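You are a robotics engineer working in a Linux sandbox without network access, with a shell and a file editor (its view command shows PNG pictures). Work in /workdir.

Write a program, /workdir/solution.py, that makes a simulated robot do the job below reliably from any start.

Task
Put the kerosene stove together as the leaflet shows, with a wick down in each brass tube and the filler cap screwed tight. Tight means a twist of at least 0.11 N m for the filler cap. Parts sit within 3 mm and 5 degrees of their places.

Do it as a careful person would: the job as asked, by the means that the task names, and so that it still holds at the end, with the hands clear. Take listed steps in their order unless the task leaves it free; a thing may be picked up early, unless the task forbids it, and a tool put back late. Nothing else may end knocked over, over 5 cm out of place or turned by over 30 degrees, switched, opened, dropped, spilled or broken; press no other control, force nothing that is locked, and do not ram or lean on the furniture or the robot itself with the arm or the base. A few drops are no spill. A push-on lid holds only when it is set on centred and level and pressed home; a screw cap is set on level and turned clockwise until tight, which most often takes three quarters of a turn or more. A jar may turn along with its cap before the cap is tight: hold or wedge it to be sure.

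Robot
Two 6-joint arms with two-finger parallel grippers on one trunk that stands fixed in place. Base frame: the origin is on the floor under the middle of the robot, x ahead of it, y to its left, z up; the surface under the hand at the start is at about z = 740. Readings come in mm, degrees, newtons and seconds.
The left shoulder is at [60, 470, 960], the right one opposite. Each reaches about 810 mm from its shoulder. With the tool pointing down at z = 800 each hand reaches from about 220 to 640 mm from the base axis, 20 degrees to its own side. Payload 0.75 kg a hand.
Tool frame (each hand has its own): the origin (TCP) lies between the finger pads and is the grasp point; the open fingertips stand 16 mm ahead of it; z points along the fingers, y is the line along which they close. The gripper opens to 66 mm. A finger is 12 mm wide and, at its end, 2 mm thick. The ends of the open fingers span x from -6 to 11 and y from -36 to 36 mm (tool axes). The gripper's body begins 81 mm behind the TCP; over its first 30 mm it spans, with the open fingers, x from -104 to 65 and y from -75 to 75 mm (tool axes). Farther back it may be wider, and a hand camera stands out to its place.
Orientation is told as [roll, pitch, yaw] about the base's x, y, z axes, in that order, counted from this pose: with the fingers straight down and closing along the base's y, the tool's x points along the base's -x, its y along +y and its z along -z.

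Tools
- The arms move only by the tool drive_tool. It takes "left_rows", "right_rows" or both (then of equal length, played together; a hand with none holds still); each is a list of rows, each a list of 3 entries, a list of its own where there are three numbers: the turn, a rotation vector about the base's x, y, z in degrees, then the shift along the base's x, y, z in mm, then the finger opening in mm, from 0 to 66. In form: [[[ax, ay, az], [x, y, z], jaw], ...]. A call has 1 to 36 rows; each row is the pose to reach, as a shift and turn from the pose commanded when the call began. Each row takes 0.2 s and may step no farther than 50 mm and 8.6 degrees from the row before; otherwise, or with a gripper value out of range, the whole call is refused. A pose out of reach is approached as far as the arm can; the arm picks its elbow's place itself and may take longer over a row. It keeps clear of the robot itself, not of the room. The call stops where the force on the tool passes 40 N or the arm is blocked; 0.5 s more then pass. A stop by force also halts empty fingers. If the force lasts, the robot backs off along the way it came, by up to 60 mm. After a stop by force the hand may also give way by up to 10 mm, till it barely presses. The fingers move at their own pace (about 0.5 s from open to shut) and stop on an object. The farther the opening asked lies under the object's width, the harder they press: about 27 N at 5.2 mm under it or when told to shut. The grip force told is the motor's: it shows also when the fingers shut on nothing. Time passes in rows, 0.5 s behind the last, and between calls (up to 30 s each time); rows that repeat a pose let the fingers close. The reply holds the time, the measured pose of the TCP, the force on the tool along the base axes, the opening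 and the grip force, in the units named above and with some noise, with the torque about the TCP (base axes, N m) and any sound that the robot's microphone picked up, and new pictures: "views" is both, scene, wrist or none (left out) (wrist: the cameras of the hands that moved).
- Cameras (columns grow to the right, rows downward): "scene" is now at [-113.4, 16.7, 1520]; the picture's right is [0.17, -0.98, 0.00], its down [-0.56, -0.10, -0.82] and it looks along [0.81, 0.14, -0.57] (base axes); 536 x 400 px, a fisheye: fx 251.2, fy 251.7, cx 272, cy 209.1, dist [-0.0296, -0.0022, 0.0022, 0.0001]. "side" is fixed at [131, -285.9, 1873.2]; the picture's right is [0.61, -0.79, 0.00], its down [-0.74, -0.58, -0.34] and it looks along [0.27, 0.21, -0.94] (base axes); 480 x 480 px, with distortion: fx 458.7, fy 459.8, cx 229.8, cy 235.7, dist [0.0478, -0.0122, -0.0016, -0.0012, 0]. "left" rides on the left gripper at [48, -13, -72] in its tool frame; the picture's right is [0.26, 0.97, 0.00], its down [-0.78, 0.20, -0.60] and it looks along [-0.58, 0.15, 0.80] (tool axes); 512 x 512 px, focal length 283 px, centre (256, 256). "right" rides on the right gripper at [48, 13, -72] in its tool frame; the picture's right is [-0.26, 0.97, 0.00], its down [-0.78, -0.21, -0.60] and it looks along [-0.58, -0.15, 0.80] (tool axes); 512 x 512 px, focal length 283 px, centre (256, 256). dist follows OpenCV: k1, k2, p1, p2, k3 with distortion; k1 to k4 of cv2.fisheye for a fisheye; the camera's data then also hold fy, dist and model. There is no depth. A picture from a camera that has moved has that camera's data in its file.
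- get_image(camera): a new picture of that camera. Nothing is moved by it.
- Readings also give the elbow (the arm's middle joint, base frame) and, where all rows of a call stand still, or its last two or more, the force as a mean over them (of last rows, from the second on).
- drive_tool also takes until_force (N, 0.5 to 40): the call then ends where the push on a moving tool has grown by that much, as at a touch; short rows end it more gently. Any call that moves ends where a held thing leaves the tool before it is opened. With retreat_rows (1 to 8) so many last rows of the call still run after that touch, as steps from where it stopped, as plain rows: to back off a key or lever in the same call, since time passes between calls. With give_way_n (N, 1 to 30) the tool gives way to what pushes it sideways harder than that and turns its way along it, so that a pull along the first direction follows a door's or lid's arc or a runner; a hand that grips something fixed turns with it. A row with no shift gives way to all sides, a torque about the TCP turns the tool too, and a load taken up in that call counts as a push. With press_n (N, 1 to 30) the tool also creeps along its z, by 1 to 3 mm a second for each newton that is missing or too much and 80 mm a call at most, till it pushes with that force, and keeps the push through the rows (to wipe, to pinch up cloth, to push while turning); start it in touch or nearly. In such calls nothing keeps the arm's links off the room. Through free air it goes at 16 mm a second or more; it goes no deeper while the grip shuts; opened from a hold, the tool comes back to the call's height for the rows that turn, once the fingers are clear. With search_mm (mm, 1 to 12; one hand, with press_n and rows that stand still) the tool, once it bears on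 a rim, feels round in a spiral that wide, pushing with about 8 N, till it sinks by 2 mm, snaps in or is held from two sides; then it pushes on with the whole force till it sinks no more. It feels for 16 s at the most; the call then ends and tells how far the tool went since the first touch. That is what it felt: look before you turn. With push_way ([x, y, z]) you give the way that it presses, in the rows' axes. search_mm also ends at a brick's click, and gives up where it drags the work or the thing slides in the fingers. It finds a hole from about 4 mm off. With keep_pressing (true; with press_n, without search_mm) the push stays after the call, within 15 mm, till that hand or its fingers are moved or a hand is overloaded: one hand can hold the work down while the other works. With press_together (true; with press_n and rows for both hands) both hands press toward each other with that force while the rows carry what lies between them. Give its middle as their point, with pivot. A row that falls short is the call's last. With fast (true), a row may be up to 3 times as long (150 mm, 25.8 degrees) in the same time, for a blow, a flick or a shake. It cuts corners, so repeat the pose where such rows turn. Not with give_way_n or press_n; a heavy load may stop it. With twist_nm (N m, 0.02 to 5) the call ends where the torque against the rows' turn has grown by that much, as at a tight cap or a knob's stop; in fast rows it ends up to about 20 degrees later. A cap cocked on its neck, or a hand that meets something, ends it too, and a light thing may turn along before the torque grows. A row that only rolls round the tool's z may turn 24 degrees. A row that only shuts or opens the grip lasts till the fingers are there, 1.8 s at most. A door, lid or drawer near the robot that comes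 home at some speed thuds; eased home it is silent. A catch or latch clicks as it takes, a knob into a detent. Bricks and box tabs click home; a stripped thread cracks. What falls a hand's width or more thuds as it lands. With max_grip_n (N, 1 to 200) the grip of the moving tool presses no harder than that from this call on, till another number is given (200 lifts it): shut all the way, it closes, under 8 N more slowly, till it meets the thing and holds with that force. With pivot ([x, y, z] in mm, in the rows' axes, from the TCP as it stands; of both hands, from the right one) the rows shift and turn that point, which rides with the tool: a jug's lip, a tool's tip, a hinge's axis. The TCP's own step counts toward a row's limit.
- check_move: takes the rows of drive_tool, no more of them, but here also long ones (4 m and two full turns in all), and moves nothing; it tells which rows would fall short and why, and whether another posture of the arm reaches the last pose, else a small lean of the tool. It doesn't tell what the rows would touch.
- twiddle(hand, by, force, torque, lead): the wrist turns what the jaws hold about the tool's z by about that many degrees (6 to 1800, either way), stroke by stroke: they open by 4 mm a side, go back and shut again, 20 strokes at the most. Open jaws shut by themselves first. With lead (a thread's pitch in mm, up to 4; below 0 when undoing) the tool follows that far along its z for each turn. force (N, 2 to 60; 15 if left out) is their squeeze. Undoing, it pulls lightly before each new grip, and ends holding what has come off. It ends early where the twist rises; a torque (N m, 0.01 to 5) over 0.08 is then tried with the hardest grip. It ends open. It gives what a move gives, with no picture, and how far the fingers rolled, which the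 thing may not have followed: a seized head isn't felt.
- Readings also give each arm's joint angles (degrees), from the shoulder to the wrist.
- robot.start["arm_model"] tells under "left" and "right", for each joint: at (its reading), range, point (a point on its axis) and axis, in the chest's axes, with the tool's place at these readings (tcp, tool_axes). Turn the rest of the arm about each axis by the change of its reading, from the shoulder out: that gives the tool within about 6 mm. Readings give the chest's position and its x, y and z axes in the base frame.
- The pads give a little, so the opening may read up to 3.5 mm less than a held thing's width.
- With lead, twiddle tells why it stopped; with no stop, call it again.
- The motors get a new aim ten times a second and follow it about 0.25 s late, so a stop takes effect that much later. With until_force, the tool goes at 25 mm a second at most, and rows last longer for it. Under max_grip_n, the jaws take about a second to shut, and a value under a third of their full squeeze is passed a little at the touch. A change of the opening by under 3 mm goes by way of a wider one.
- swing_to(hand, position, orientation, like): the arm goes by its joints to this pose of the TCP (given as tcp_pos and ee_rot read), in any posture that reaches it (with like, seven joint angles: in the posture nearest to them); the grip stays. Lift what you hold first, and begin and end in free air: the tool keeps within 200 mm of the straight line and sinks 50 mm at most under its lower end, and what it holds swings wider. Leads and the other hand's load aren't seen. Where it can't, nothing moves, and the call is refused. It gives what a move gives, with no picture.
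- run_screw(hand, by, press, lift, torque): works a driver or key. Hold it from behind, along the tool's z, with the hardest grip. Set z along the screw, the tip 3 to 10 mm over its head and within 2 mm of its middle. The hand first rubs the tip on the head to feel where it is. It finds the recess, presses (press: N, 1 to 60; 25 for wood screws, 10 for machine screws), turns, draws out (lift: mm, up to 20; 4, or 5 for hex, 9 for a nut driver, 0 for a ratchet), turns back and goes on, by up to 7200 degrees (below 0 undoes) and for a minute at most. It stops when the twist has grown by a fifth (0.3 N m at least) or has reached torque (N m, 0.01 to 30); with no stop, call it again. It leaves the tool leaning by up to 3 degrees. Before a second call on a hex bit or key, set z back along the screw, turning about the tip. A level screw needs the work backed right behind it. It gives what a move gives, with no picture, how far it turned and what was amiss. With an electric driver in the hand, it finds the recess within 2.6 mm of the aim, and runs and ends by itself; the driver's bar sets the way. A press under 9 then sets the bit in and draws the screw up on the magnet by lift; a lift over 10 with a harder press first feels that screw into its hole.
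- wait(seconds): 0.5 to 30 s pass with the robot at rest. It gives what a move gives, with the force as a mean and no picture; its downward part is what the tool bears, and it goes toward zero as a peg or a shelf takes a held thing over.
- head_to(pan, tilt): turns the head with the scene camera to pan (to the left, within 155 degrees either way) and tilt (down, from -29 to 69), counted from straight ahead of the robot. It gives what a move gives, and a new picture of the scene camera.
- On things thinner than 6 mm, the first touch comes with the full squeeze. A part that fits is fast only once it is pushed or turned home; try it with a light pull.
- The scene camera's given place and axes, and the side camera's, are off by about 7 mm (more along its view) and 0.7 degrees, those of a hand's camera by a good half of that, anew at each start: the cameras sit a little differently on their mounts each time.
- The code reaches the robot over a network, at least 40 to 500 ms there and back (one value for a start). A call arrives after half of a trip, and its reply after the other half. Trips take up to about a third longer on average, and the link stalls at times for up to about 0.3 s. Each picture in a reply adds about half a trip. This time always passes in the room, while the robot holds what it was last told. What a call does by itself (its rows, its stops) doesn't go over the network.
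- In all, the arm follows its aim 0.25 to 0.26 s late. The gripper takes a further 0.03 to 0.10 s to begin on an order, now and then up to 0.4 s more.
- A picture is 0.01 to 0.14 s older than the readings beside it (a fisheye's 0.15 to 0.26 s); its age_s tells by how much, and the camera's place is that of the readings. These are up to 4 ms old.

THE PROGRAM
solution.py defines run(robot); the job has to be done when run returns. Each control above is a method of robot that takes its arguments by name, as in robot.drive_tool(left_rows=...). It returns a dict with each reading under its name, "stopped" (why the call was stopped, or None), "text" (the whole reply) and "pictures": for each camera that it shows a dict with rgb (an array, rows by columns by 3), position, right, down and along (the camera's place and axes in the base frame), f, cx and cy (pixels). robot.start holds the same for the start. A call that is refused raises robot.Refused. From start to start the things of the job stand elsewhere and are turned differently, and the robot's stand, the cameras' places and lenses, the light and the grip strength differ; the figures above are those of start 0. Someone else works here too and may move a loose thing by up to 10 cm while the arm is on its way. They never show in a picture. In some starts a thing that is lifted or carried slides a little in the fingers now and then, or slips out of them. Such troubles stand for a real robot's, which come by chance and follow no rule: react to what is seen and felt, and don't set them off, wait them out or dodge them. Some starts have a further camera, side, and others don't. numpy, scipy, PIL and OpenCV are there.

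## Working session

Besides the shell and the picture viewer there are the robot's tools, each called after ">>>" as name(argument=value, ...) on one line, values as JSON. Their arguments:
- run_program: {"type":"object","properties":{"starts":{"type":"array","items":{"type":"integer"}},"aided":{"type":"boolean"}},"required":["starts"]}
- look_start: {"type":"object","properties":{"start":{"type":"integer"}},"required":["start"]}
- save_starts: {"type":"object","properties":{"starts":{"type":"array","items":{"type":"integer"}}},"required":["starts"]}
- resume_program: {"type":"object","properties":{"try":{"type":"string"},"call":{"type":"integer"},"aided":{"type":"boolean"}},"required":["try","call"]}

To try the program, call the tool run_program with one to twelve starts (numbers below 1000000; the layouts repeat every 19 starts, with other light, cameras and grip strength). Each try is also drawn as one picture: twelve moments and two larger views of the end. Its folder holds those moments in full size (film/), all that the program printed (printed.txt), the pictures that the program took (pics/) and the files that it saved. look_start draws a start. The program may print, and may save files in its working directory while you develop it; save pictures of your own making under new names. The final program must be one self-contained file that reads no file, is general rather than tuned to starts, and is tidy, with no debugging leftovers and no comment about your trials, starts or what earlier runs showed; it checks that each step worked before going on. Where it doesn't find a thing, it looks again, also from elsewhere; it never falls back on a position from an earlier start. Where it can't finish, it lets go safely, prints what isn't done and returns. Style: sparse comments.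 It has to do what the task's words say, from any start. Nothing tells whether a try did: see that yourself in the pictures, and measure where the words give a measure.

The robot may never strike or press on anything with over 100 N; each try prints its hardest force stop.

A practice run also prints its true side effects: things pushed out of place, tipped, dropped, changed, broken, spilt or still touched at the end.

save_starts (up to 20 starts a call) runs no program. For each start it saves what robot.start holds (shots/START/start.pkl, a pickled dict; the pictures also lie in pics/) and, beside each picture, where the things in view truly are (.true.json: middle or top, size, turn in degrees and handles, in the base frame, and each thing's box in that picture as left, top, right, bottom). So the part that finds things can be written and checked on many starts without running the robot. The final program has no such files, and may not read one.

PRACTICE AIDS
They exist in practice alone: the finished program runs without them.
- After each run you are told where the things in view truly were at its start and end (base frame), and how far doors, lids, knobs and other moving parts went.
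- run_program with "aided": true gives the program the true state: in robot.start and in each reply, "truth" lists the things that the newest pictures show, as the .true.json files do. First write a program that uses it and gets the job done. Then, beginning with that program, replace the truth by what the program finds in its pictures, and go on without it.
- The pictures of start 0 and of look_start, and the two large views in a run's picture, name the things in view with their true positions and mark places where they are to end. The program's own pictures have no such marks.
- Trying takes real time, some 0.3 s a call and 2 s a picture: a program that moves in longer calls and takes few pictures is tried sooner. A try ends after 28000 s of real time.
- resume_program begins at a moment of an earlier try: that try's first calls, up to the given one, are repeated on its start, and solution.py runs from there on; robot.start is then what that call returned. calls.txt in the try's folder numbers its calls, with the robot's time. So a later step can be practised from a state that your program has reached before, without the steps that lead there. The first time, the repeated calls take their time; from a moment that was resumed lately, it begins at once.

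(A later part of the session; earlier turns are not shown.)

View /workdir/tmp/m.png

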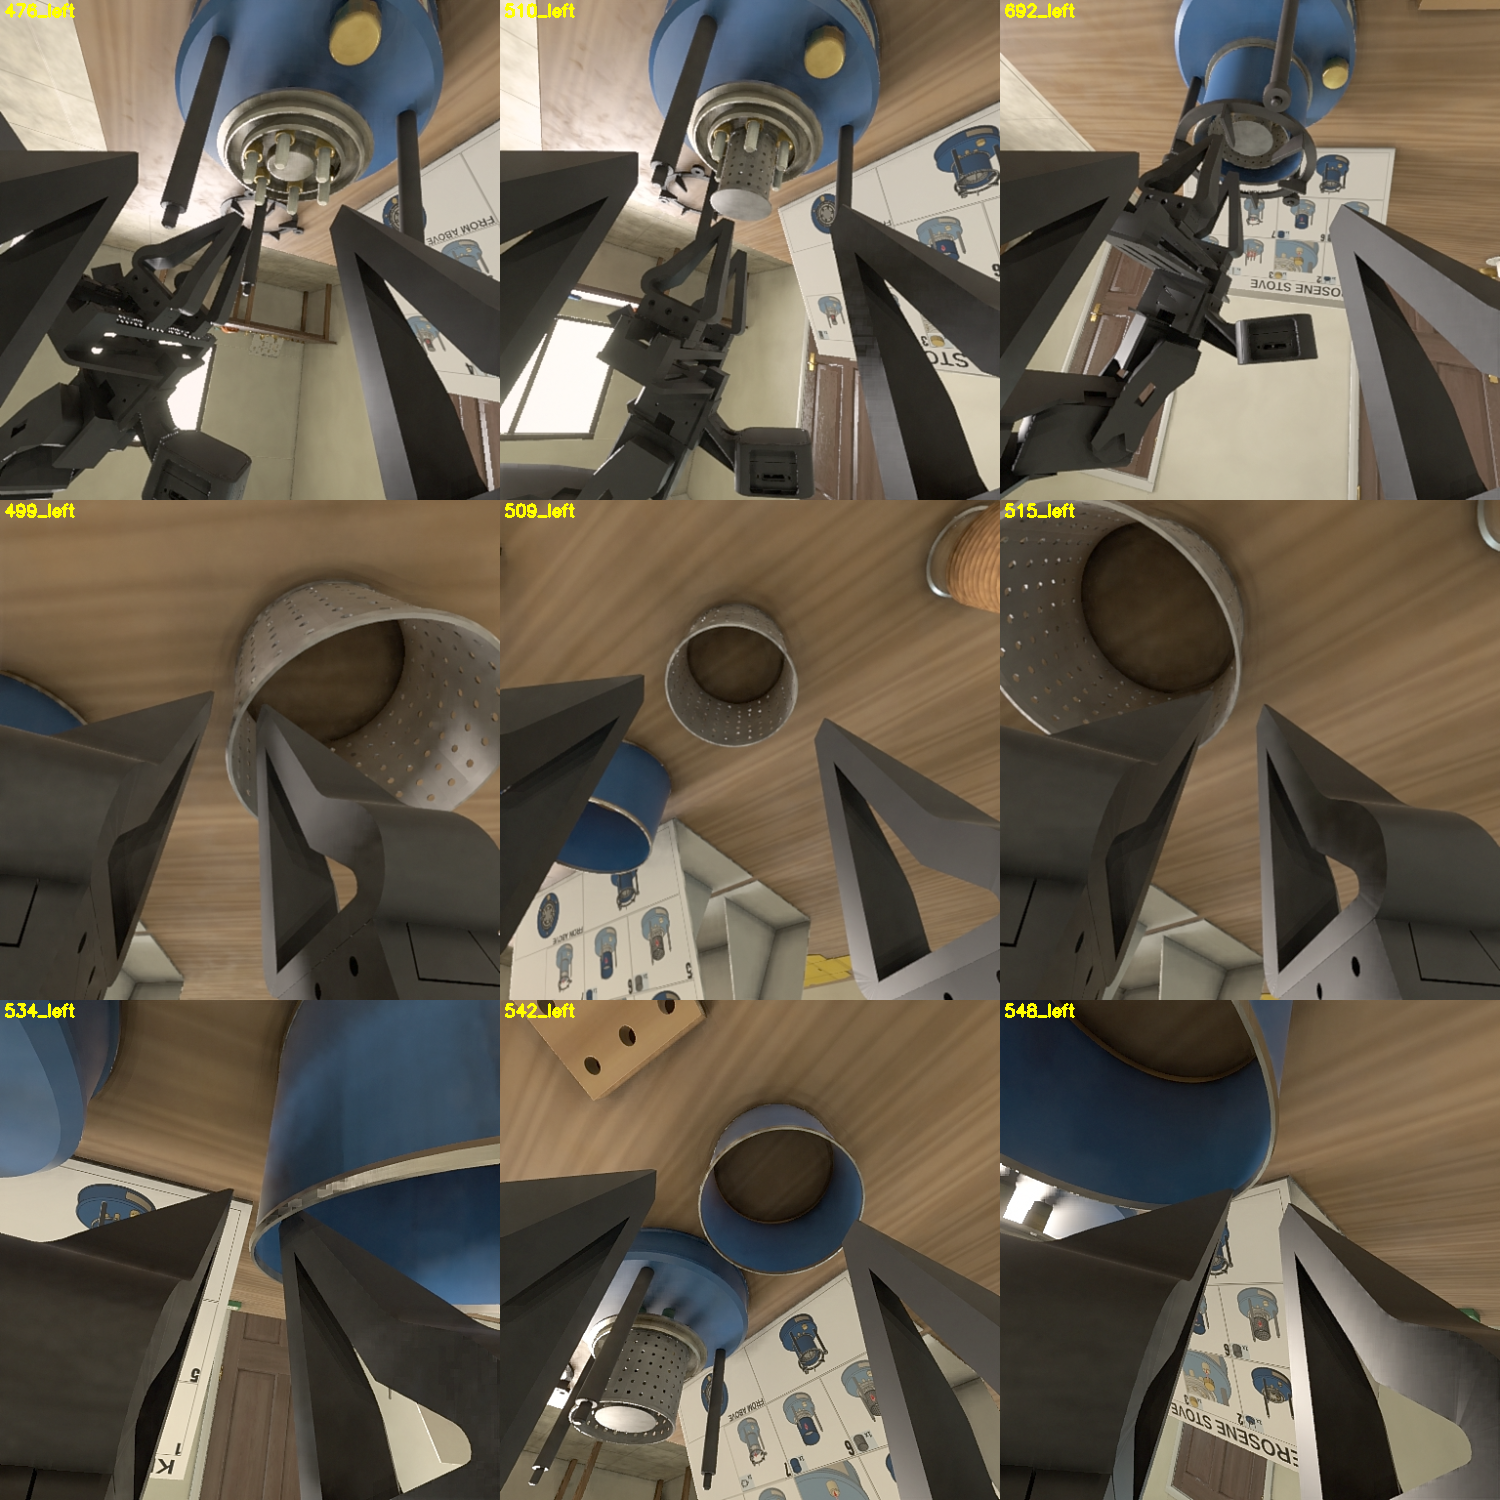

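>>> run_program(starts=[412,413,414,415,416,417,418,434,435,436,437,443])

```text
start 412: the program ran to its end; ended at 4009 s after 1045 calls; force stops 0; side effects: none; picture: runs/039_start412/film.png
truly, at the start (base frame, mm): stove tank middle [567.0, -18.0, 841.0], turned -93.0 degrees; stove wick middle [460.0, 269.0, 774.0], turned -127.0 degrees; stove wick middle [439.0, 240.0, 774.0], turned -127.0 degrees; stove wick middle [417.0, 211.0, 774.0], turned -127.0 degrees; stove wick middle [492.0, 245.0, 774.0], turned -127.0 degrees; stove wick middle [471.0, 216.0, 774.0], turned -127.0 degrees; stove wick middle [449.0, 187.0, 774.0], turned -127.0 degrees; narrow pierced sleeve middle [370.0, -254.0, 776.0], turned 67.0 degrees; wide pierced sleeve middle [469.0, 380.0, 778.0], turned -127.0 degrees; heat shield middle [619.0, 201.0, 786.0], turned 61.0 degrees; pan support middle [610.0, -279.0, 751.0], turned 10.0 degrees; filler cap middle [369.0, -19.0, 748.0], turned -100.0 degrees; wick block middle [455.0, 228.0, 753.0], turned -127.0 degrees; tube cap middle [444.0, 536.0, 755.0], turned -90.0 degrees; steaming tube middle [555.0, 610.0, 802.0], turned -90.0 degrees
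truly, at the end (base frame, mm): stove tank middle [522.0, 41.0, 841.0], turned -91.0 degrees; stove wick middle [523.0, 75.0, 840.0], turned -129.0 degrees; stove wick middle [492.0, 24.0, 840.0], turned -150.0 degrees; stove wick middle [522.0, 7.0, 840.0], turned 178.0 degrees; stove wick middle [551.0, 57.0, 840.0], turned -103.0 degrees; stove wick middle [551.0, 24.0, 840.0], turned -171.0 degrees; stove wick middle [493.0, 58.0, 840.0], turned -141.0 degrees; narrow pierced sleeve middle [174.0, -63.0, 72.0], turned -18.0 degrees; wide pierced sleeve middle [469.0, 380.0, 778.0], turned -127.0 degrees; heat shield middle [619.0, 201.0, 786.0], turned 61.0 degrees; pan support middle [610.0, -279.0, 751.0], turned 10.0 degrees; filler cap middle [430.0, 42.0, 807.0], turned -95.0 degrees; tube cap middle [444.0, 536.0, 755.0], turned -90.0 degrees; tube cap middle [432.0, 628.0, 755.0], turned -90.0 degrees; steaming tube middle [555.0, 610.0, 802.0], turned -90.0 degrees; tube cap middle [420.0, 720.0, 755.0], turned -90.0 degrees
Trouble: the filler cap is not where it was
Trouble: the left arm was stopped: stopped in row 7 (left hand): the held thing left the tool; the commanded pose is now the measured one
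Trouble: the narrow sleeve is nowhere to be seen
Trouble: the narrow sleeve is out of reach
Trouble: the narrow sleeve is out of reach
Trouble: the narrow sleeve is nowhere to be seen
Not done: put in the narrow sleeve; put in the wide sleeve; put in the heat shield; put in the pan support

start 413: the program ran to its end; ended at 1187 s after 540 calls; force stops 0; side effects: none; picture: runs/039_start413/film.png
truly, at the start (base frame, mm): stove tank middle [451.0, -37.0, 841.0], turned -88.0 degrees; stove wick middle [303.0, 197.0, 774.0], turned -63.0 degrees; stove wick middle [320.0, 164.0, 774.0], turned -63.0 degrees; stove wick middle [336.0, 132.0, 774.0], turned -63.0 degrees; stove wick middle [339.0, 215.0, 774.0], turned -63.0 degrees; stove wick middle [355.0, 183.0, 774.0], turned -63.0 degrees; stove wick middle [372.0, 151.0, 774.0], turned -63.0 degrees; narrow pierced sleeve middle [283.0, -12.0, 776.0], turned 17.0 degrees; wide pierced sleeve middle [518.0, 328.0, 778.0], turned -12.0 degrees; heat shield middle [499.0, 187.0, 786.0], turned -88.0 degrees; pan support middle [479.0, -300.0, 751.0], turned 55.0 degrees; filler cap middle [284.0, 67.0, 748.0], turned 110.0 degrees; wick block middle [337.0, 174.0, 753.0], turned -63.0 degrees
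truly, at the end (base frame, mm): stove tank middle [448.0, -41.0, 841.0], turned -86.0 degrees; stove wick middle [421.0, -61.0, 840.0], turned -105.0 degrees; stove wick middle [418.0, -26.0, 840.0], turned -48.0 degrees; stove wick middle [479.0, -56.0, 840.0], turned -105.0 degrees; stove wick middle [476.0, -23.0, 840.0], turned -5.0 degrees; stove wick middle [446.0, -8.0, 840.0], turned -25.0 degrees; stove wick middle [450.0, -75.0, 840.0], turned -25.0 degrees; narrow pierced sleeve middle [448.0, -42.0, 868.0], turned 0.0 degrees; wide pierced sleeve middle [448.0, -42.0, 870.0], turned -39.0 degrees; heat shield middle [448.0, -41.0, 878.0], turned -145.0 degrees; pan support middle [442.0, -54.0, 941.0], turned 154.0 degrees; filler cap middle [357.0, -48.0, 807.0], turned 63.0 degrees; steaming tube middle [455.0, 610.0, 802.0], turned -90.0 degrees; tube cap middle [344.0, 536.0, 755.0], turned -90.0 degrees; tube cap middle [332.0, 628.0, 755.0], turned -90.0 degrees; steaming tube middle [560.0, 580.0, 802.0], turned -90.0 degrees
The stove is put together.

start 414: the program ran to its end; ended at 3234 s after 845 calls; force stops 0; side effects: none; picture: runs/039_start414/film.png
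truly, at the start (base frame, mm): stove tank middle [418.0, -77.0, 841.0], turned -86.0 degrees; stove wick middle [323.0, 180.0, 774.0], turned -117.0 degrees; stove wick middle [307.0, 148.0, 774.0], turned -117.0 degrees; stove wick middle [291.0, 116.0, 774.0], turned -117.0 degrees; stove wick middle [359.0, 162.0, 774.0], turned -117.0 degrees; stove wick middle [343.0, 130.0, 774.0], turned -117.0 degrees; stove wick middle [327.0, 98.0, 774.0], turned -117.0 degrees; narrow pierced sleeve middle [404.0, -257.0, 776.0], turned -60.0 degrees; wide pierced sleeve middle [448.0, 253.0, 778.0], turned 87.0 degrees; heat shield middle [510.0, 125.0, 786.0], turned -90.0 degrees; pan support middle [502.0, -412.0, 751.0], turned 173.0 degrees; filler cap middle [305.0, -380.0, 748.0], turned -1.0 degrees; wick block middle [325.0, 139.0, 753.0], turned -117.0 degrees; leaflet middle [689.0, -80.0, 873.0], turned -90.0 degrees; tube cap middle [294.0, 486.0, 755.0], turned -90.0 degrees; steaming tube middle [405.0, 560.0, 802.0], turned -90.0 degrees
truly, at the end (base frame, mm): stove tank middle [417.0, -80.0, 841.0], turned -84.0 degrees; stove wick middle [390.0, -101.0, 840.0], turned -166.0 degrees; stove wick middle [413.0, -46.0, 840.0], turned -134.0 degrees; stove wick middle [448.0, -94.0, 840.0], turned -143.0 degrees; stove wick middle [386.0, -67.0, 840.0], turned -172.0 degrees; stove wick middle [444.0, -60.0, 840.0], turned -134.0 degrees; stove wick middle [420.0, -114.0, 840.0], turned 156.0 degrees; narrow pierced sleeve middle [417.0, -81.0, 868.0], turned -33.0 degrees; wide pierced sleeve middle [416.0, -81.0, 870.0], turned 3.0 degrees; heat shield middle [416.0, -80.0, 878.0], turned -154.0 degrees; pan support middle [502.0, -412.0, 751.0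], turned 173.0 degrees; filler cap middle [325.0, -90.0, 807.0], turned -11.0 degrees; steaming tube middle [405.0, 560.0, 802.0], turned -90.0 degrees; steaming tube middle [510.0, 530.0, 802.0], turned -90.0 degrees; tube cap middle [294.0, 486.0, 755.0], turned -90.0 degrees; tube cap middle [282.0, 578.0, 755.0], turned -90.0 degrees
Trouble: the heat shield does not sit in its place
Trouble: the heat shield is nowhere to be seen
Trouble: the heat shield is nowhere to be seen
Not done: put in the heat shield; put in the pan support

start 415: the program ran to its end; ended at 1726 s after 735 calls; force stops 0; side effects: none; picture: runs/039_start415/film.png
truly, at the start (base frame, mm): stove tank middle [478.0, -130.0, 841.0], turned 89.0 degrees; stove wick middle [282.0, 109.0, 774.0], turned -91.0 degrees; stove wick middle [281.0, 73.0, 774.0], turned -91.0 degrees; stove wick middle [281.0, 37.0, 774.0], turned -91.0 degrees; stove wick middle [322.0, 108.0, 774.0], turned -91.0 degrees; stove wick middle [321.0, 72.0, 774.0], turned -91.0 degrees; stove wick middle [321.0, 36.0, 774.0], turned -91.0 degrees; narrow pierced sleeve middle [310.0, -130.0, 776.0], turned -107.0 degrees; wide pierced sleeve middle [448.0, 253.0, 778.0], turned -72.0 degrees; heat shield middle [658.0, 183.0, 786.0], turned -90.0 degrees; pan support middle [479.0, -390.0, 751.0], turned -135.0 degrees; filler cap middle [451.0, 33.0, 748.0], turned -158.0 degrees; wick block middle [301.0, 73.0, 753.0], turned -91.0 degrees; leaflet middle [732.0, -144.0, 873.0], turned -90.0 degrees
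truly, at the end (base frame, mm): stove tank middle [448.0, -166.0, 841.0], turned 84.0 degrees; stove wick middle [417.0, -180.0, 840.0], turned -116.0 degrees; stove wick middle [479.0, -152.0, 840.0], turned -126.0 degrees; stove wick middle [419.0, -146.0, 840.0], turned -118.0 degrees; stove wick middle [476.0, -186.0, 840.0], turned -119.0 degrees; stove wick middle [445.0, -200.0, 840.0], turned -118.0 degrees; stove wick middle [451.0, -133.0, 840.0], turned -126.0 degrees; narrow pierced sleeve middle [448.0, -166.0, 868.0], turned 168.0 degrees; wide pierced sleeve middle [447.0, -166.0, 870.0], turned 169.0 degrees; heat shield middle [448.0, -165.0, 878.0], turned 170.0 degrees; pan support middle [452.0, -178.0, 941.0], turned -156.0 degrees; filler cap middle [539.0, -176.0, 807.0], turned 104.0 degrees; steaming tube middle [455.0, 510.0, 802.0], turned -90.0 degrees; tube cap middle [332.0, 528.0, 755.0], turned -90.0 degrees; tube cap middle [344.0, 436.0, 755.0], turned -90.0 degrees; tube cap middle [320.0, 620.0, 755.0], turned -90.0 degrees
The stove is put together.

start 416: the program ran to its end; ended at 1537 s after 705 calls; force stops 0; side effects: none; picture: runs/039_start416/film.png
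truly, at the start (base frame, mm): stove tank middle [497.0, -62.0, 841.0], turned 91.0 degrees; stove wick middle [317.0, 201.0, 774.0], turned -101.0 degrees; stove wick middle [311.0, 165.0, 774.0], turned -101.0 degrees; stove wick middle [304.0, 130.0, 774.0], turned -101.0 degrees; stove wick middle [357.0, 193.0, 774.0], turned -101.0 degrees; stove wick middle [350.0, 158.0, 774.0], turned -101.0 degrees; stove wick middle [343.0, 122.0, 774.0], turned -101.0 degrees; narrow pierced sleeve middle [303.0, -228.0, 776.0], turned 120.0 degrees; wide pierced sleeve middle [545.0, 384.0, 778.0], turned -84.0 degrees; heat shield middle [529.0, 165.0, 786.0], turned 112.0 degrees; pan support middle [479.0, -331.0, 751.0], turned -65.0 degrees; filler cap middle [298.0, -41.0, 748.0], turned -85.0 degrees; wick block middle [330.0, 162.0, 753.0], turned -101.0 degrees; leaflet middle [737.0, -30.0, 873.0], turned -90.0 degrees
truly, at the end (base frame, mm): stove tank middle [381.0, -105.0, 841.0], turned 75.0 degrees; stove wick middle [357.0, -81.0, 840.0], turned -90.0 degrees; stove wick middle [390.0, -72.0, 840.0], turned -74.0 degrees; stove wick middle [372.0, -138.0, 840.0], turned -122.0 degrees; stove wick middle [348.0, -114.0, 840.0], turned -104.0 degrees; stove wick middle [414.0, -96.0, 840.0], turned -142.0 degrees; stove wick middle [405.0, -129.0, 840.0], turned -143.0 degrees; narrow pierced sleeve middle [381.0, -105.0, 868.0], turned 116.0 degrees; wide pierced sleeve middle [380.0, -105.0, 870.0], turned 160.0 degrees; heat shield middle [380.0, -104.0, 878.0], turned -119.0 degrees; pan support middle [391.0, -95.0, 941.0], turned -45.0 degrees; filler cap middle [470.0, -128.0, 807.0], turned -136.0 degrees; steaming tube middle [455.0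, 610.0, 802.0], turned -90.0 degrees; tube cap middle [344.0, 536.0, 755.0], turned -90.0 degrees; tube cap middle [332.0, 628.0, 755.0], turned -90.0 degrees; steaming tube middle [560.0, 580.0, 802.0], turned -90.0 degrees
Trouble: the left arm was stopped: stopped in row 12 (left hand): the held thing left the tool; the commanded pose is now the measured one
Trouble: the wide sleeve does not sit in its place
Trouble: the heat shield does not sit in its place
Trouble: the right arm was stopped: stopped in row 10 (right hand): the held thing left the tool; the commanded pose is now the measured one
Trouble: the heat shield does not sit in its place
The stove is put together.

start 417: the program ran to its end; ended at 1399 s after 591 calls; force stops 0; side effects: none; picture: runs/039_start417/film.png
truly, at the start (base frame, mm): stove tank middle [576.0, -24.0, 841.0], turned -89.0 degrees; stove wick middle [487.0, 232.0, 774.0], turned -94.0 degrees; stove wick middle [484.0, 197.0, 774.0], turned -94.0 degrees; stove wick middle [482.0, 161.0, 774.0], turned -94.0 degrees; stove wick middle [527.0, 230.0, 774.0], turned -94.0 degrees; stove wick middle [524.0, 194.0, 774.0], turned -94.0 degrees; stove wick middle [522.0, 158.0, 774.0], turned -94.0 degrees; narrow pierced sleeve middle [407.0, 57.0, 776.0], turned 119.0 degrees; wide pierced sleeve middle [547.0, 348.0, 778.0], turned 40.0 degrees; heat shield middle [634.0, 175.0, 786.0], turned -90.0 degrees; pan support middle [534.0, -330.0, 751.0], turned -84.0 degrees; filler cap middle [422.0, -128.0, 748.0], turned 94.0 degrees; wick block middle [504.0, 195.0, 753.0], turned -94.0 degrees
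truly, at the end (base frame, mm): stove tank middle [493.0, -6.0, 841.0], turned -126.0 degrees; stove wick middle [473.0, -34.0, 840.0], turned -114.0 degrees; stove wick middle [513.0, 20.0, 840.0], turned -116.0 degrees; stove wick middle [479.0, 24.0, 840.0], turned -147.0 degrees; stove wick middle [506.0, -38.0, 840.0], turned -56.0 degrees; stove wick middle [527.0, -10.0, 840.0], turned -166.0 degrees; stove wick middle [459.0, -3.0, 840.0], turned -146.0 degrees; narrow pierced sleeve middle [494.0, -6.0, 868.0], turned 102.0 degrees; wide pierced sleeve middle [493.0, -6.0, 870.0], turned -37.0 degrees; heat shield middle [493.0, -7.0, 878.0], turned -76.0 degrees; pan support middle [503.0, -15.0, 941.0], turned -126.0 degrees; filler cap middle [419.0, 48.0, 807.0], turned 7.0 degrees; tube cap middle [444.0, 536.0, 755.0], turned -90.0 degrees; tube cap middle [432.0, 628.0, 755.0], turned -90.0 degrees; steaming tube middle [555.0, 610.0, 802.0], turned -90.0 degrees; tube cap middle [420.0, 720.0, 755.0], turned -90.0 degrees
Trouble: the heat shield is not where it was
The stove is put together.

start 418: the program ran to its end; ended at 1421 s after 615 calls; force stops 0; side effects: none; picture: runs/039_start418/film.png
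truly, at the start (base frame, mm): stove tank middle [490.0, -139.0, 841.0], turned -84.0 degrees; stove wick middle [290.0, 169.0, 774.0], turned -100.0 degrees; stove wick middle [283.0, 134.0, 774.0], turned -100.0 degrees; stove wick middle [277.0, 98.0, 774.0], turned -100.0 degrees; stove wick middle [329.0, 162.0, 774.0], turned -100.0 degrees; stove wick middle [322.0, 127.0, 774.0], turned -100.0 degrees; stove wick middle [316.0, 91.0, 774.0], turned -100.0 degrees; narrow pierced sleeve middle [306.0, -282.0, 776.0], turned 105.0 degrees; wide pierced sleeve middle [571.0, 276.0, 778.0], turned 58.0 degrees; heat shield middle [520.0, 105.0, 786.0], turned -96.0 degrees; pan support middle [483.0, -401.0, 751.0], turned 66.0 degrees; filler cap middle [338.0, 27.0, 748.0], turned 170.0 degrees; wick block middle [303.0, 130.0, 753.0], turned -100.0 degrees; tube cap middle [344.0, 436.0, 755.0], turned -90.0 degrees; steaming tube middle [455.0, 510.0, 802.0], turned -90.0 degrees; steaming tube middle [560.0, 480.0, 802.0], turned -90.0 degrees
truly, at the end (base frame, mm): stove tank middle [490.0, -139.0, 841.0], turned -84.0 degrees; stove wick middle [486.0, -105.0, 840.0], turned -154.0 degrees; stove wick middle [518.0, -118.0, 840.0], turned -137.0 degrees; stove wick middle [494.0, -172.0, 840.0], turned -136.0 degrees; stove wick middle [462.0, -159.0, 840.0], turned -158.0 degrees; stove wick middle [459.0, -125.0, 840.0], turned -124.0 degrees; stove wick middle [520.0, -152.0, 840.0], turned -135.0 degrees; narrow pierced sleeve middle [489.0, -138.0, 868.0], turned 100.0 degrees; wide pierced sleeve middle [489.0, -139.0, 870.0], turned -80.0 degrees; heat shield middle [489.0, -138.0, 878.0], turned -66.0 degrees; pan support middle [481.0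, -128.0, 941.0], turned 36.0 degrees; filler cap middle [398.0, -148.0, 807.0], turned 118.0 degrees; steaming tube middle [455.0, 510.0, 802.0], turned -90.0 degrees; tube cap middle [332.0, 528.0, 755.0], turned -90.0 degrees; tube cap middle [344.0, 436.0, 755.0], turned -90.0 degrees; tube cap middle [320.0, 620.0, 755.0], turned -90.0 degrees
Trouble: the right arm was stopped: stopped in row 10 (right hand): the held thing left the tool; the commanded pose is now the measured one
The stove is put together.

start 434: the program ran to its end; ended at 1646 s after 733 calls; force stops 0; side effects: none; picture: runs/039_start434/film.png
truly, at the start (base frame, mm): stove tank middle [478.0, -130.0, 841.0], turned 89.0 degrees; stove wick middle [282.0, 109.0, 774.0], turned -91.0 degrees; stove wick middle [281.0, 73.0, 774.0], turned -91.0 degrees; stove wick middle [281.0, 37.0, 774.0], turned -91.0 degrees; stove wick middle [322.0, 108.0, 774.0], turned -91.0 degrees; stove wick middle [321.0, 72.0, 774.0], turned -91.0 degrees; stove wick middle [321.0, 36.0, 774.0], turned -91.0 degrees; narrow pierced sleeve middle [310.0, -130.0, 776.0], turned -107.0 degrees; wide pierced sleeve middle [448.0, 253.0, 778.0], turned -72.0 degrees; heat shield middle [658.0, 183.0, 786.0], turned -90.0 degrees; pan support middle [479.0, -390.0, 751.0], turned -135.0 degrees; filler cap middle [451.0, 33.0, 748.0], turned -158.0 degrees; wick block middle [301.0, 73.0, 753.0], turned -91.0 degrees; tube cap middle [344.0, 436.0, 755.0], turned -90.0 degrees; steaming tube middle [455.0, 510.0, 802.0], turned -90.0 degrees
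truly, at the end (base frame, mm): stove tank middle [457.0, -167.0, 841.0], turned 63.0 degrees; stove wick middle [490.0, -165.0, 840.0], turned -128.0 degrees; stove wick middle [476.0, -196.0, 840.0], turned -126.0 degrees; stove wick middle [441.0, -197.0, 840.0], turned -125.0 degrees; stove wick middle [473.0, -137.0, 840.0], turned -116.0 degrees; stove wick middle [438.0, -139.0, 840.0], turned -118.0 degrees; narrow pierced sleeve middle [456.0, -167.0, 868.0], turned 147.0 degrees; wide pierced sleeve middle [456.0, -167.0, 870.0], turned 161.0 degrees; heat shield middle [455.0, -167.0, 878.0], turned -147.0 degrees; pan support middle [466.0, -160.0, 941.0], turned -57.0 degrees; filler cap middle [539.0, -209.0, 807.0], turned 136.0 degrees; steaming tube middle [455.0, 510.0, 802.0], turned -90.0 degrees; tube cap middle [332.0, 528.0, 755.0], turned -90.0 degrees; tube cap middle [344.0, 436.0, 755.0], turned -90.0 degrees; tube cap middle [320.0, 620.0, 755.0], turned -90.0 degrees; steaming tube middle [550.0, 580.0, 802.0], turned -90.0 degrees
The stove is put together.

start 435: the program ran to its end; ended at 1248 s after 586 calls; force stops 0; side effects: none; picture: runs/039_start435/film.png
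truly, at the start (base frame, mm): stove tank middle [498.0, -62.0, 841.0], turned 91.0 degrees; stove wick middle [317.0, 201.0, 774.0], turned -101.0 degrees; stove wick middle [311.0, 165.0, 774.0], turned -101.0 degrees; stove wick middle [304.0, 130.0, 774.0], turned -101.0 degrees; stove wick middle [356.0, 193.0, 774.0], turned -101.0 degrees; stove wick middle [350.0, 158.0, 774.0], turned -101.0 degrees; stove wick middle [343.0, 123.0, 774.0], turned -101.0 degrees; narrow pierced sleeve middle [303.0, -228.0, 776.0], turned 120.0 degrees; wide pierced sleeve middle [545.0, 384.0, 778.0], turned -84.0 degrees; heat shield middle [529.0, 165.0, 786.0], turned 112.0 degrees; pan support middle [479.0, -331.0, 751.0], turned -65.0 degrees; filler cap middle [298.0, -41.0, 748.0], turned -85.0 degrees; wick block middle [330.0, 162.0, 753.0], turned -101.0 degrees; tube cap middle [344.0, 536.0, 755.0], turned -90.0 degrees; leaflet middle [737.0, -30.0, 873.0], turned -90.0 degrees
truly, at the end (base frame, mm): stove tank middle [376.0, -96.0, 841.0], turned 70.0 degrees; stove wick middle [409.0, -90.0, 840.0], turned -71.0 degrees; stove wick middle [388.0, -64.0, 840.0], turned -69.0 degrees; stove wick middle [364.0, -128.0, 840.0], turned -120.0 degrees; stove wick middle [343.0, -102.0, 840.0], turned -120.0 degrees; stove wick middle [355.0, -70.0, 840.0], turned -82.0 degrees; stove wick middle [398.0, -123.0, 840.0], turned -147.0 degrees; narrow pierced sleeve middle [375.0, -96.0, 868.0], turned 110.0 degrees; wide pierced sleeve middle [376.0, -95.0, 870.0], turned -152.0 degrees; heat shield middle [375.0, -96.0, 878.0], turned 135.0 degrees; pan support middle [385.0, -88.0, 941.0], turned -50.0 degrees; filler cap middle [462.0, -128.0, 807.0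], turned -111.0 degrees; steaming tube middle [455.0, 610.0, 802.0], turned -90.0 degrees; tube cap middle [344.0, 536.0, 755.0], turned -90.0 degrees; tube cap middle [332.0, 628.0, 755.0], turned -90.0 degrees; steaming tube middle [560.0, 580.0, 802.0], turned -90.0 degrees
The stove is put together.

start 436: the program ran to its end; ended at 1255 s after 586 calls; force stops 0; side effects: none; picture: runs/039_start436/film.png
truly, at the start (base frame, mm): stove tank middle [576.0, -24.0, 841.0], turned -89.0 degrees; stove wick middle [487.0, 233.0, 774.0], turned -94.0 degrees; stove wick middle [484.0, 197.0, 774.0], turned -94.0 degrees; stove wick middle [482.0, 161.0, 774.0], turned -94.0 degrees; stove wick middle [527.0, 230.0, 774.0], turned -94.0 degrees; stove wick middle [524.0, 194.0, 774.0], turned -94.0 degrees; stove wick middle [522.0, 158.0, 774.0], turned -94.0 degrees; narrow pierced sleeve middle [407.0, 57.0, 776.0], turned 119.0 degrees; wide pierced sleeve middle [547.0, 348.0, 778.0], turned 40.0 degrees; heat shield middle [634.0, 175.0, 786.0], turned -90.0 degrees; pan support middle [534.0, -330.0, 751.0], turned -84.0 degrees; filler cap middle [422.0, -128.0, 748.0], turned 94.0 degrees; wick block middle [504.0, 195.0, 753.0], turned -94.0 degrees; tube cap middle [444.0, 536.0, 755.0], turned -90.0 degrees; steaming tube middle [555.0, 610.0, 802.0], turned -90.0 degrees; tube cap middle [432.0, 628.0, 755.0], turned -90.0 degrees
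truly, at the end (base frame, mm): stove tank middle [487.0, 1.0, 841.0], turned -58.0 degrees; stove wick middle [453.0, 0.0, 840.0], turned -18.0 degrees; stove wick middle [522.0, 3.0, 840.0], turned -97.0 degrees; stove wick middle [471.0, -29.0, 840.0], turned -78.0 degrees; stove wick middle [503.0, 31.0, 840.0], turned -28.0 degrees; stove wick middle [469.0, 30.0, 840.0], turned -68.0 degrees; stove wick middle [506.0, -28.0, 840.0], turned -49.0 degrees; narrow pierced sleeve middle [487.0, 2.0, 868.0], turned 121.0 degrees; wide pierced sleeve middle [487.0, 2.0, 870.0], turned -10.0 degrees; heat shield middle [486.0, 1.0, 878.0], turned -132.0 degrees; pan support middle [498.0, 9.0, 941.0], turned -58.0 degrees; filler cap middle [409.0, -48.0, 807.0], turned 62.0 degrees; tube cap middle [444.0, 536.0, 755.0], turned -90.0 degrees; tube cap middle [432.0, 628.0, 755.0], turned -90.0 degrees; steaming tube middle [555.0, 610.0, 802.0], turned -90.0 degrees; tube cap middle [420.0, 720.0, 755.0], turned -90.0 degrees
The stove is put together.

start 437: the program ran to its end; ended at 1377 s after 608 calls; force stops 0; side effects: none; picture: runs/039_start437/film.png
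truly, at the start (base frame, mm): stove tank middle [490.0, -139.0, 841.0], turned -84.0 degrees; stove wick middle [290.0, 169.0, 774.0], turned -100.0 degrees; stove wick middle [283.0, 134.0, 774.0], turned -100.0 degrees; stove wick middle [277.0, 98.0, 774.0], turned -100.0 degrees; stove wick middle [329.0, 162.0, 774.0], turned -100.0 degrees; stove wick middle [322.0, 127.0, 774.0], turned -100.0 degrees; stove wick middle [316.0, 91.0, 774.0], turned -100.0 degrees; narrow pierced sleeve middle [306.0, -282.0, 776.0], turned 105.0 degrees; wide pierced sleeve middle [571.0, 276.0, 778.0], turned 58.0 degrees; heat shield middle [520.0, 105.0, 786.0], turned -96.0 degrees; pan support middle [483.0, -401.0, 751.0], turned 66.0 degrees; filler cap middle [338.0, 27.0, 748.0], turned 170.0 degrees; wick block middle [303.0, 130.0, 753.0], turned -100.0 degrees; tube cap middle [344.0, 436.0, 755.0], turned -90.0 degrees; leaflet middle [739.0, -130.0, 873.0], turned -90.0 degrees; steaming tube middle [455.0, 510.0, 802.0], turned -90.0 degrees
truly, at the end (base frame, mm): stove tank middle [488.0, -139.0, 841.0], turned -84.0 degrees; stove wick middle [460.0, -159.0, 840.0], turned -158.0 degrees; stove wick middle [457.0, -125.0, 840.0], turned -122.0 degrees; stove wick middle [491.0, -173.0, 840.0], turned -131.0 degrees; stove wick middle [484.0, -105.0, 840.0], turned -124.0 degrees; stove wick middle [515.0, -119.0, 840.0], turned -131.0 degrees; stove wick middle [519.0, -153.0, 840.0], turned -138.0 degrees; narrow pierced sleeve middle [487.0, -139.0, 868.0], turned 101.0 degrees; wide pierced sleeve middle [486.0, -139.0, 870.0], turned 5.0 degrees; heat shield middle [487.0, -139.0, 878.0], turned -67.0 degrees; pan support middle [479.0, -129.0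, 941.0], turned 36.0 degrees; filler cap middle [396.0, -149.0, 807.0], turned 102.0 degrees; steaming tube middle [455.0, 510.0, 802.0], turned -90.0 degrees; tube cap middle [332.0, 528.0, 755.0], turned -90.0 degrees; tube cap middle [344.0, 436.0, 755.0], turned -90.0 degrees; tube cap middle [320.0, 620.0, 755.0], turned -90.0 degrees
The stove is put together.

start 443: the program ran to its end; ended at 1344 s after 615 calls; force stops 0; side effects: none; picture: runs/039_start443/film.png
truly, at the start (base frame, mm): stove tank middle [516.0, -168.0, 841.0], turned -63.0 degrees; stove wick middle [376.0, 97.0, 774.0], turned -92.0 degrees; stove wick middle [375.0, 61.0, 774.0], turned -92.0 degrees; stove wick middle [374.0, 25.0, 774.0], turned -92.0 degrees; stove wick middle [416.0, 96.0, 774.0], turned -92.0 degrees; stove wick middle [415.0, 60.0, 774.0], turned -92.0 degrees; stove wick middle [414.0, 24.0, 774.0], turned -92.0 degrees; narrow pierced sleeve middle [333.0, -386.0, 776.0], turned 78.0 degrees; wide pierced sleeve middle [381.0, 308.0, 778.0], turned -64.0 degrees; heat shield middle [539.0, 111.0, 786.0], turned -28.0 degrees; pan support middle [645.0, -459.0, 751.0], turned -85.0 degrees; filler cap middle [405.0, 186.0, 748.0], turned -143.0 degrees; wick block middle [395.0, 60.0, 753.0], turned -92.0 degrees; tube cap middle [394.0, 436.0, 755.0], turned -90.0 degrees
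truly, at the end (base frame, mm): stove tank middle [517.0, -169.0, 841.0], turned -62.0 degrees; stove wick middle [498.0, -197.0, 840.0], turned -131.0 degrees; stove wick middle [550.0, -170.0, 840.0], turned -133.0 degrees; stove wick middle [483.0, -167.0, 840.0], turned -113.0 degrees; stove wick middle [501.0, -139.0, 840.0], turned -115.0 degrees; stove wick middle [536.0, -140.0, 840.0], turned -135.0 degrees; stove wick middle [532.0, -199.0, 840.0], turned -84.0 degrees; narrow pierced sleeve middle [517.0, -169.0, 868.0], turned 66.0 degrees; wide pierced sleeve middle [517.0, -169.0, 870.0], turned -76.0 degrees; heat shield middle [516.0, -169.0, 878.0], turned 6.0 degrees; pan support middle [528.0, -163.0, 941.0], turned -62.0 degrees; filler cap middle [435.0, -211.0, 807.0], turned -162.0 degrees; tube cap middle [382.0, 528.0, 755.0], turned -90.0 degrees; steaming tube middle [505.0, 510.0, 802.0], turned -90.0 degrees; tube cap middle [394.0, 436.0, 755.0], turned -90.0 degrees; tube cap middle [370.0, 620.0, 755.0], turned -90.0 degrees
The stove is put together.
```

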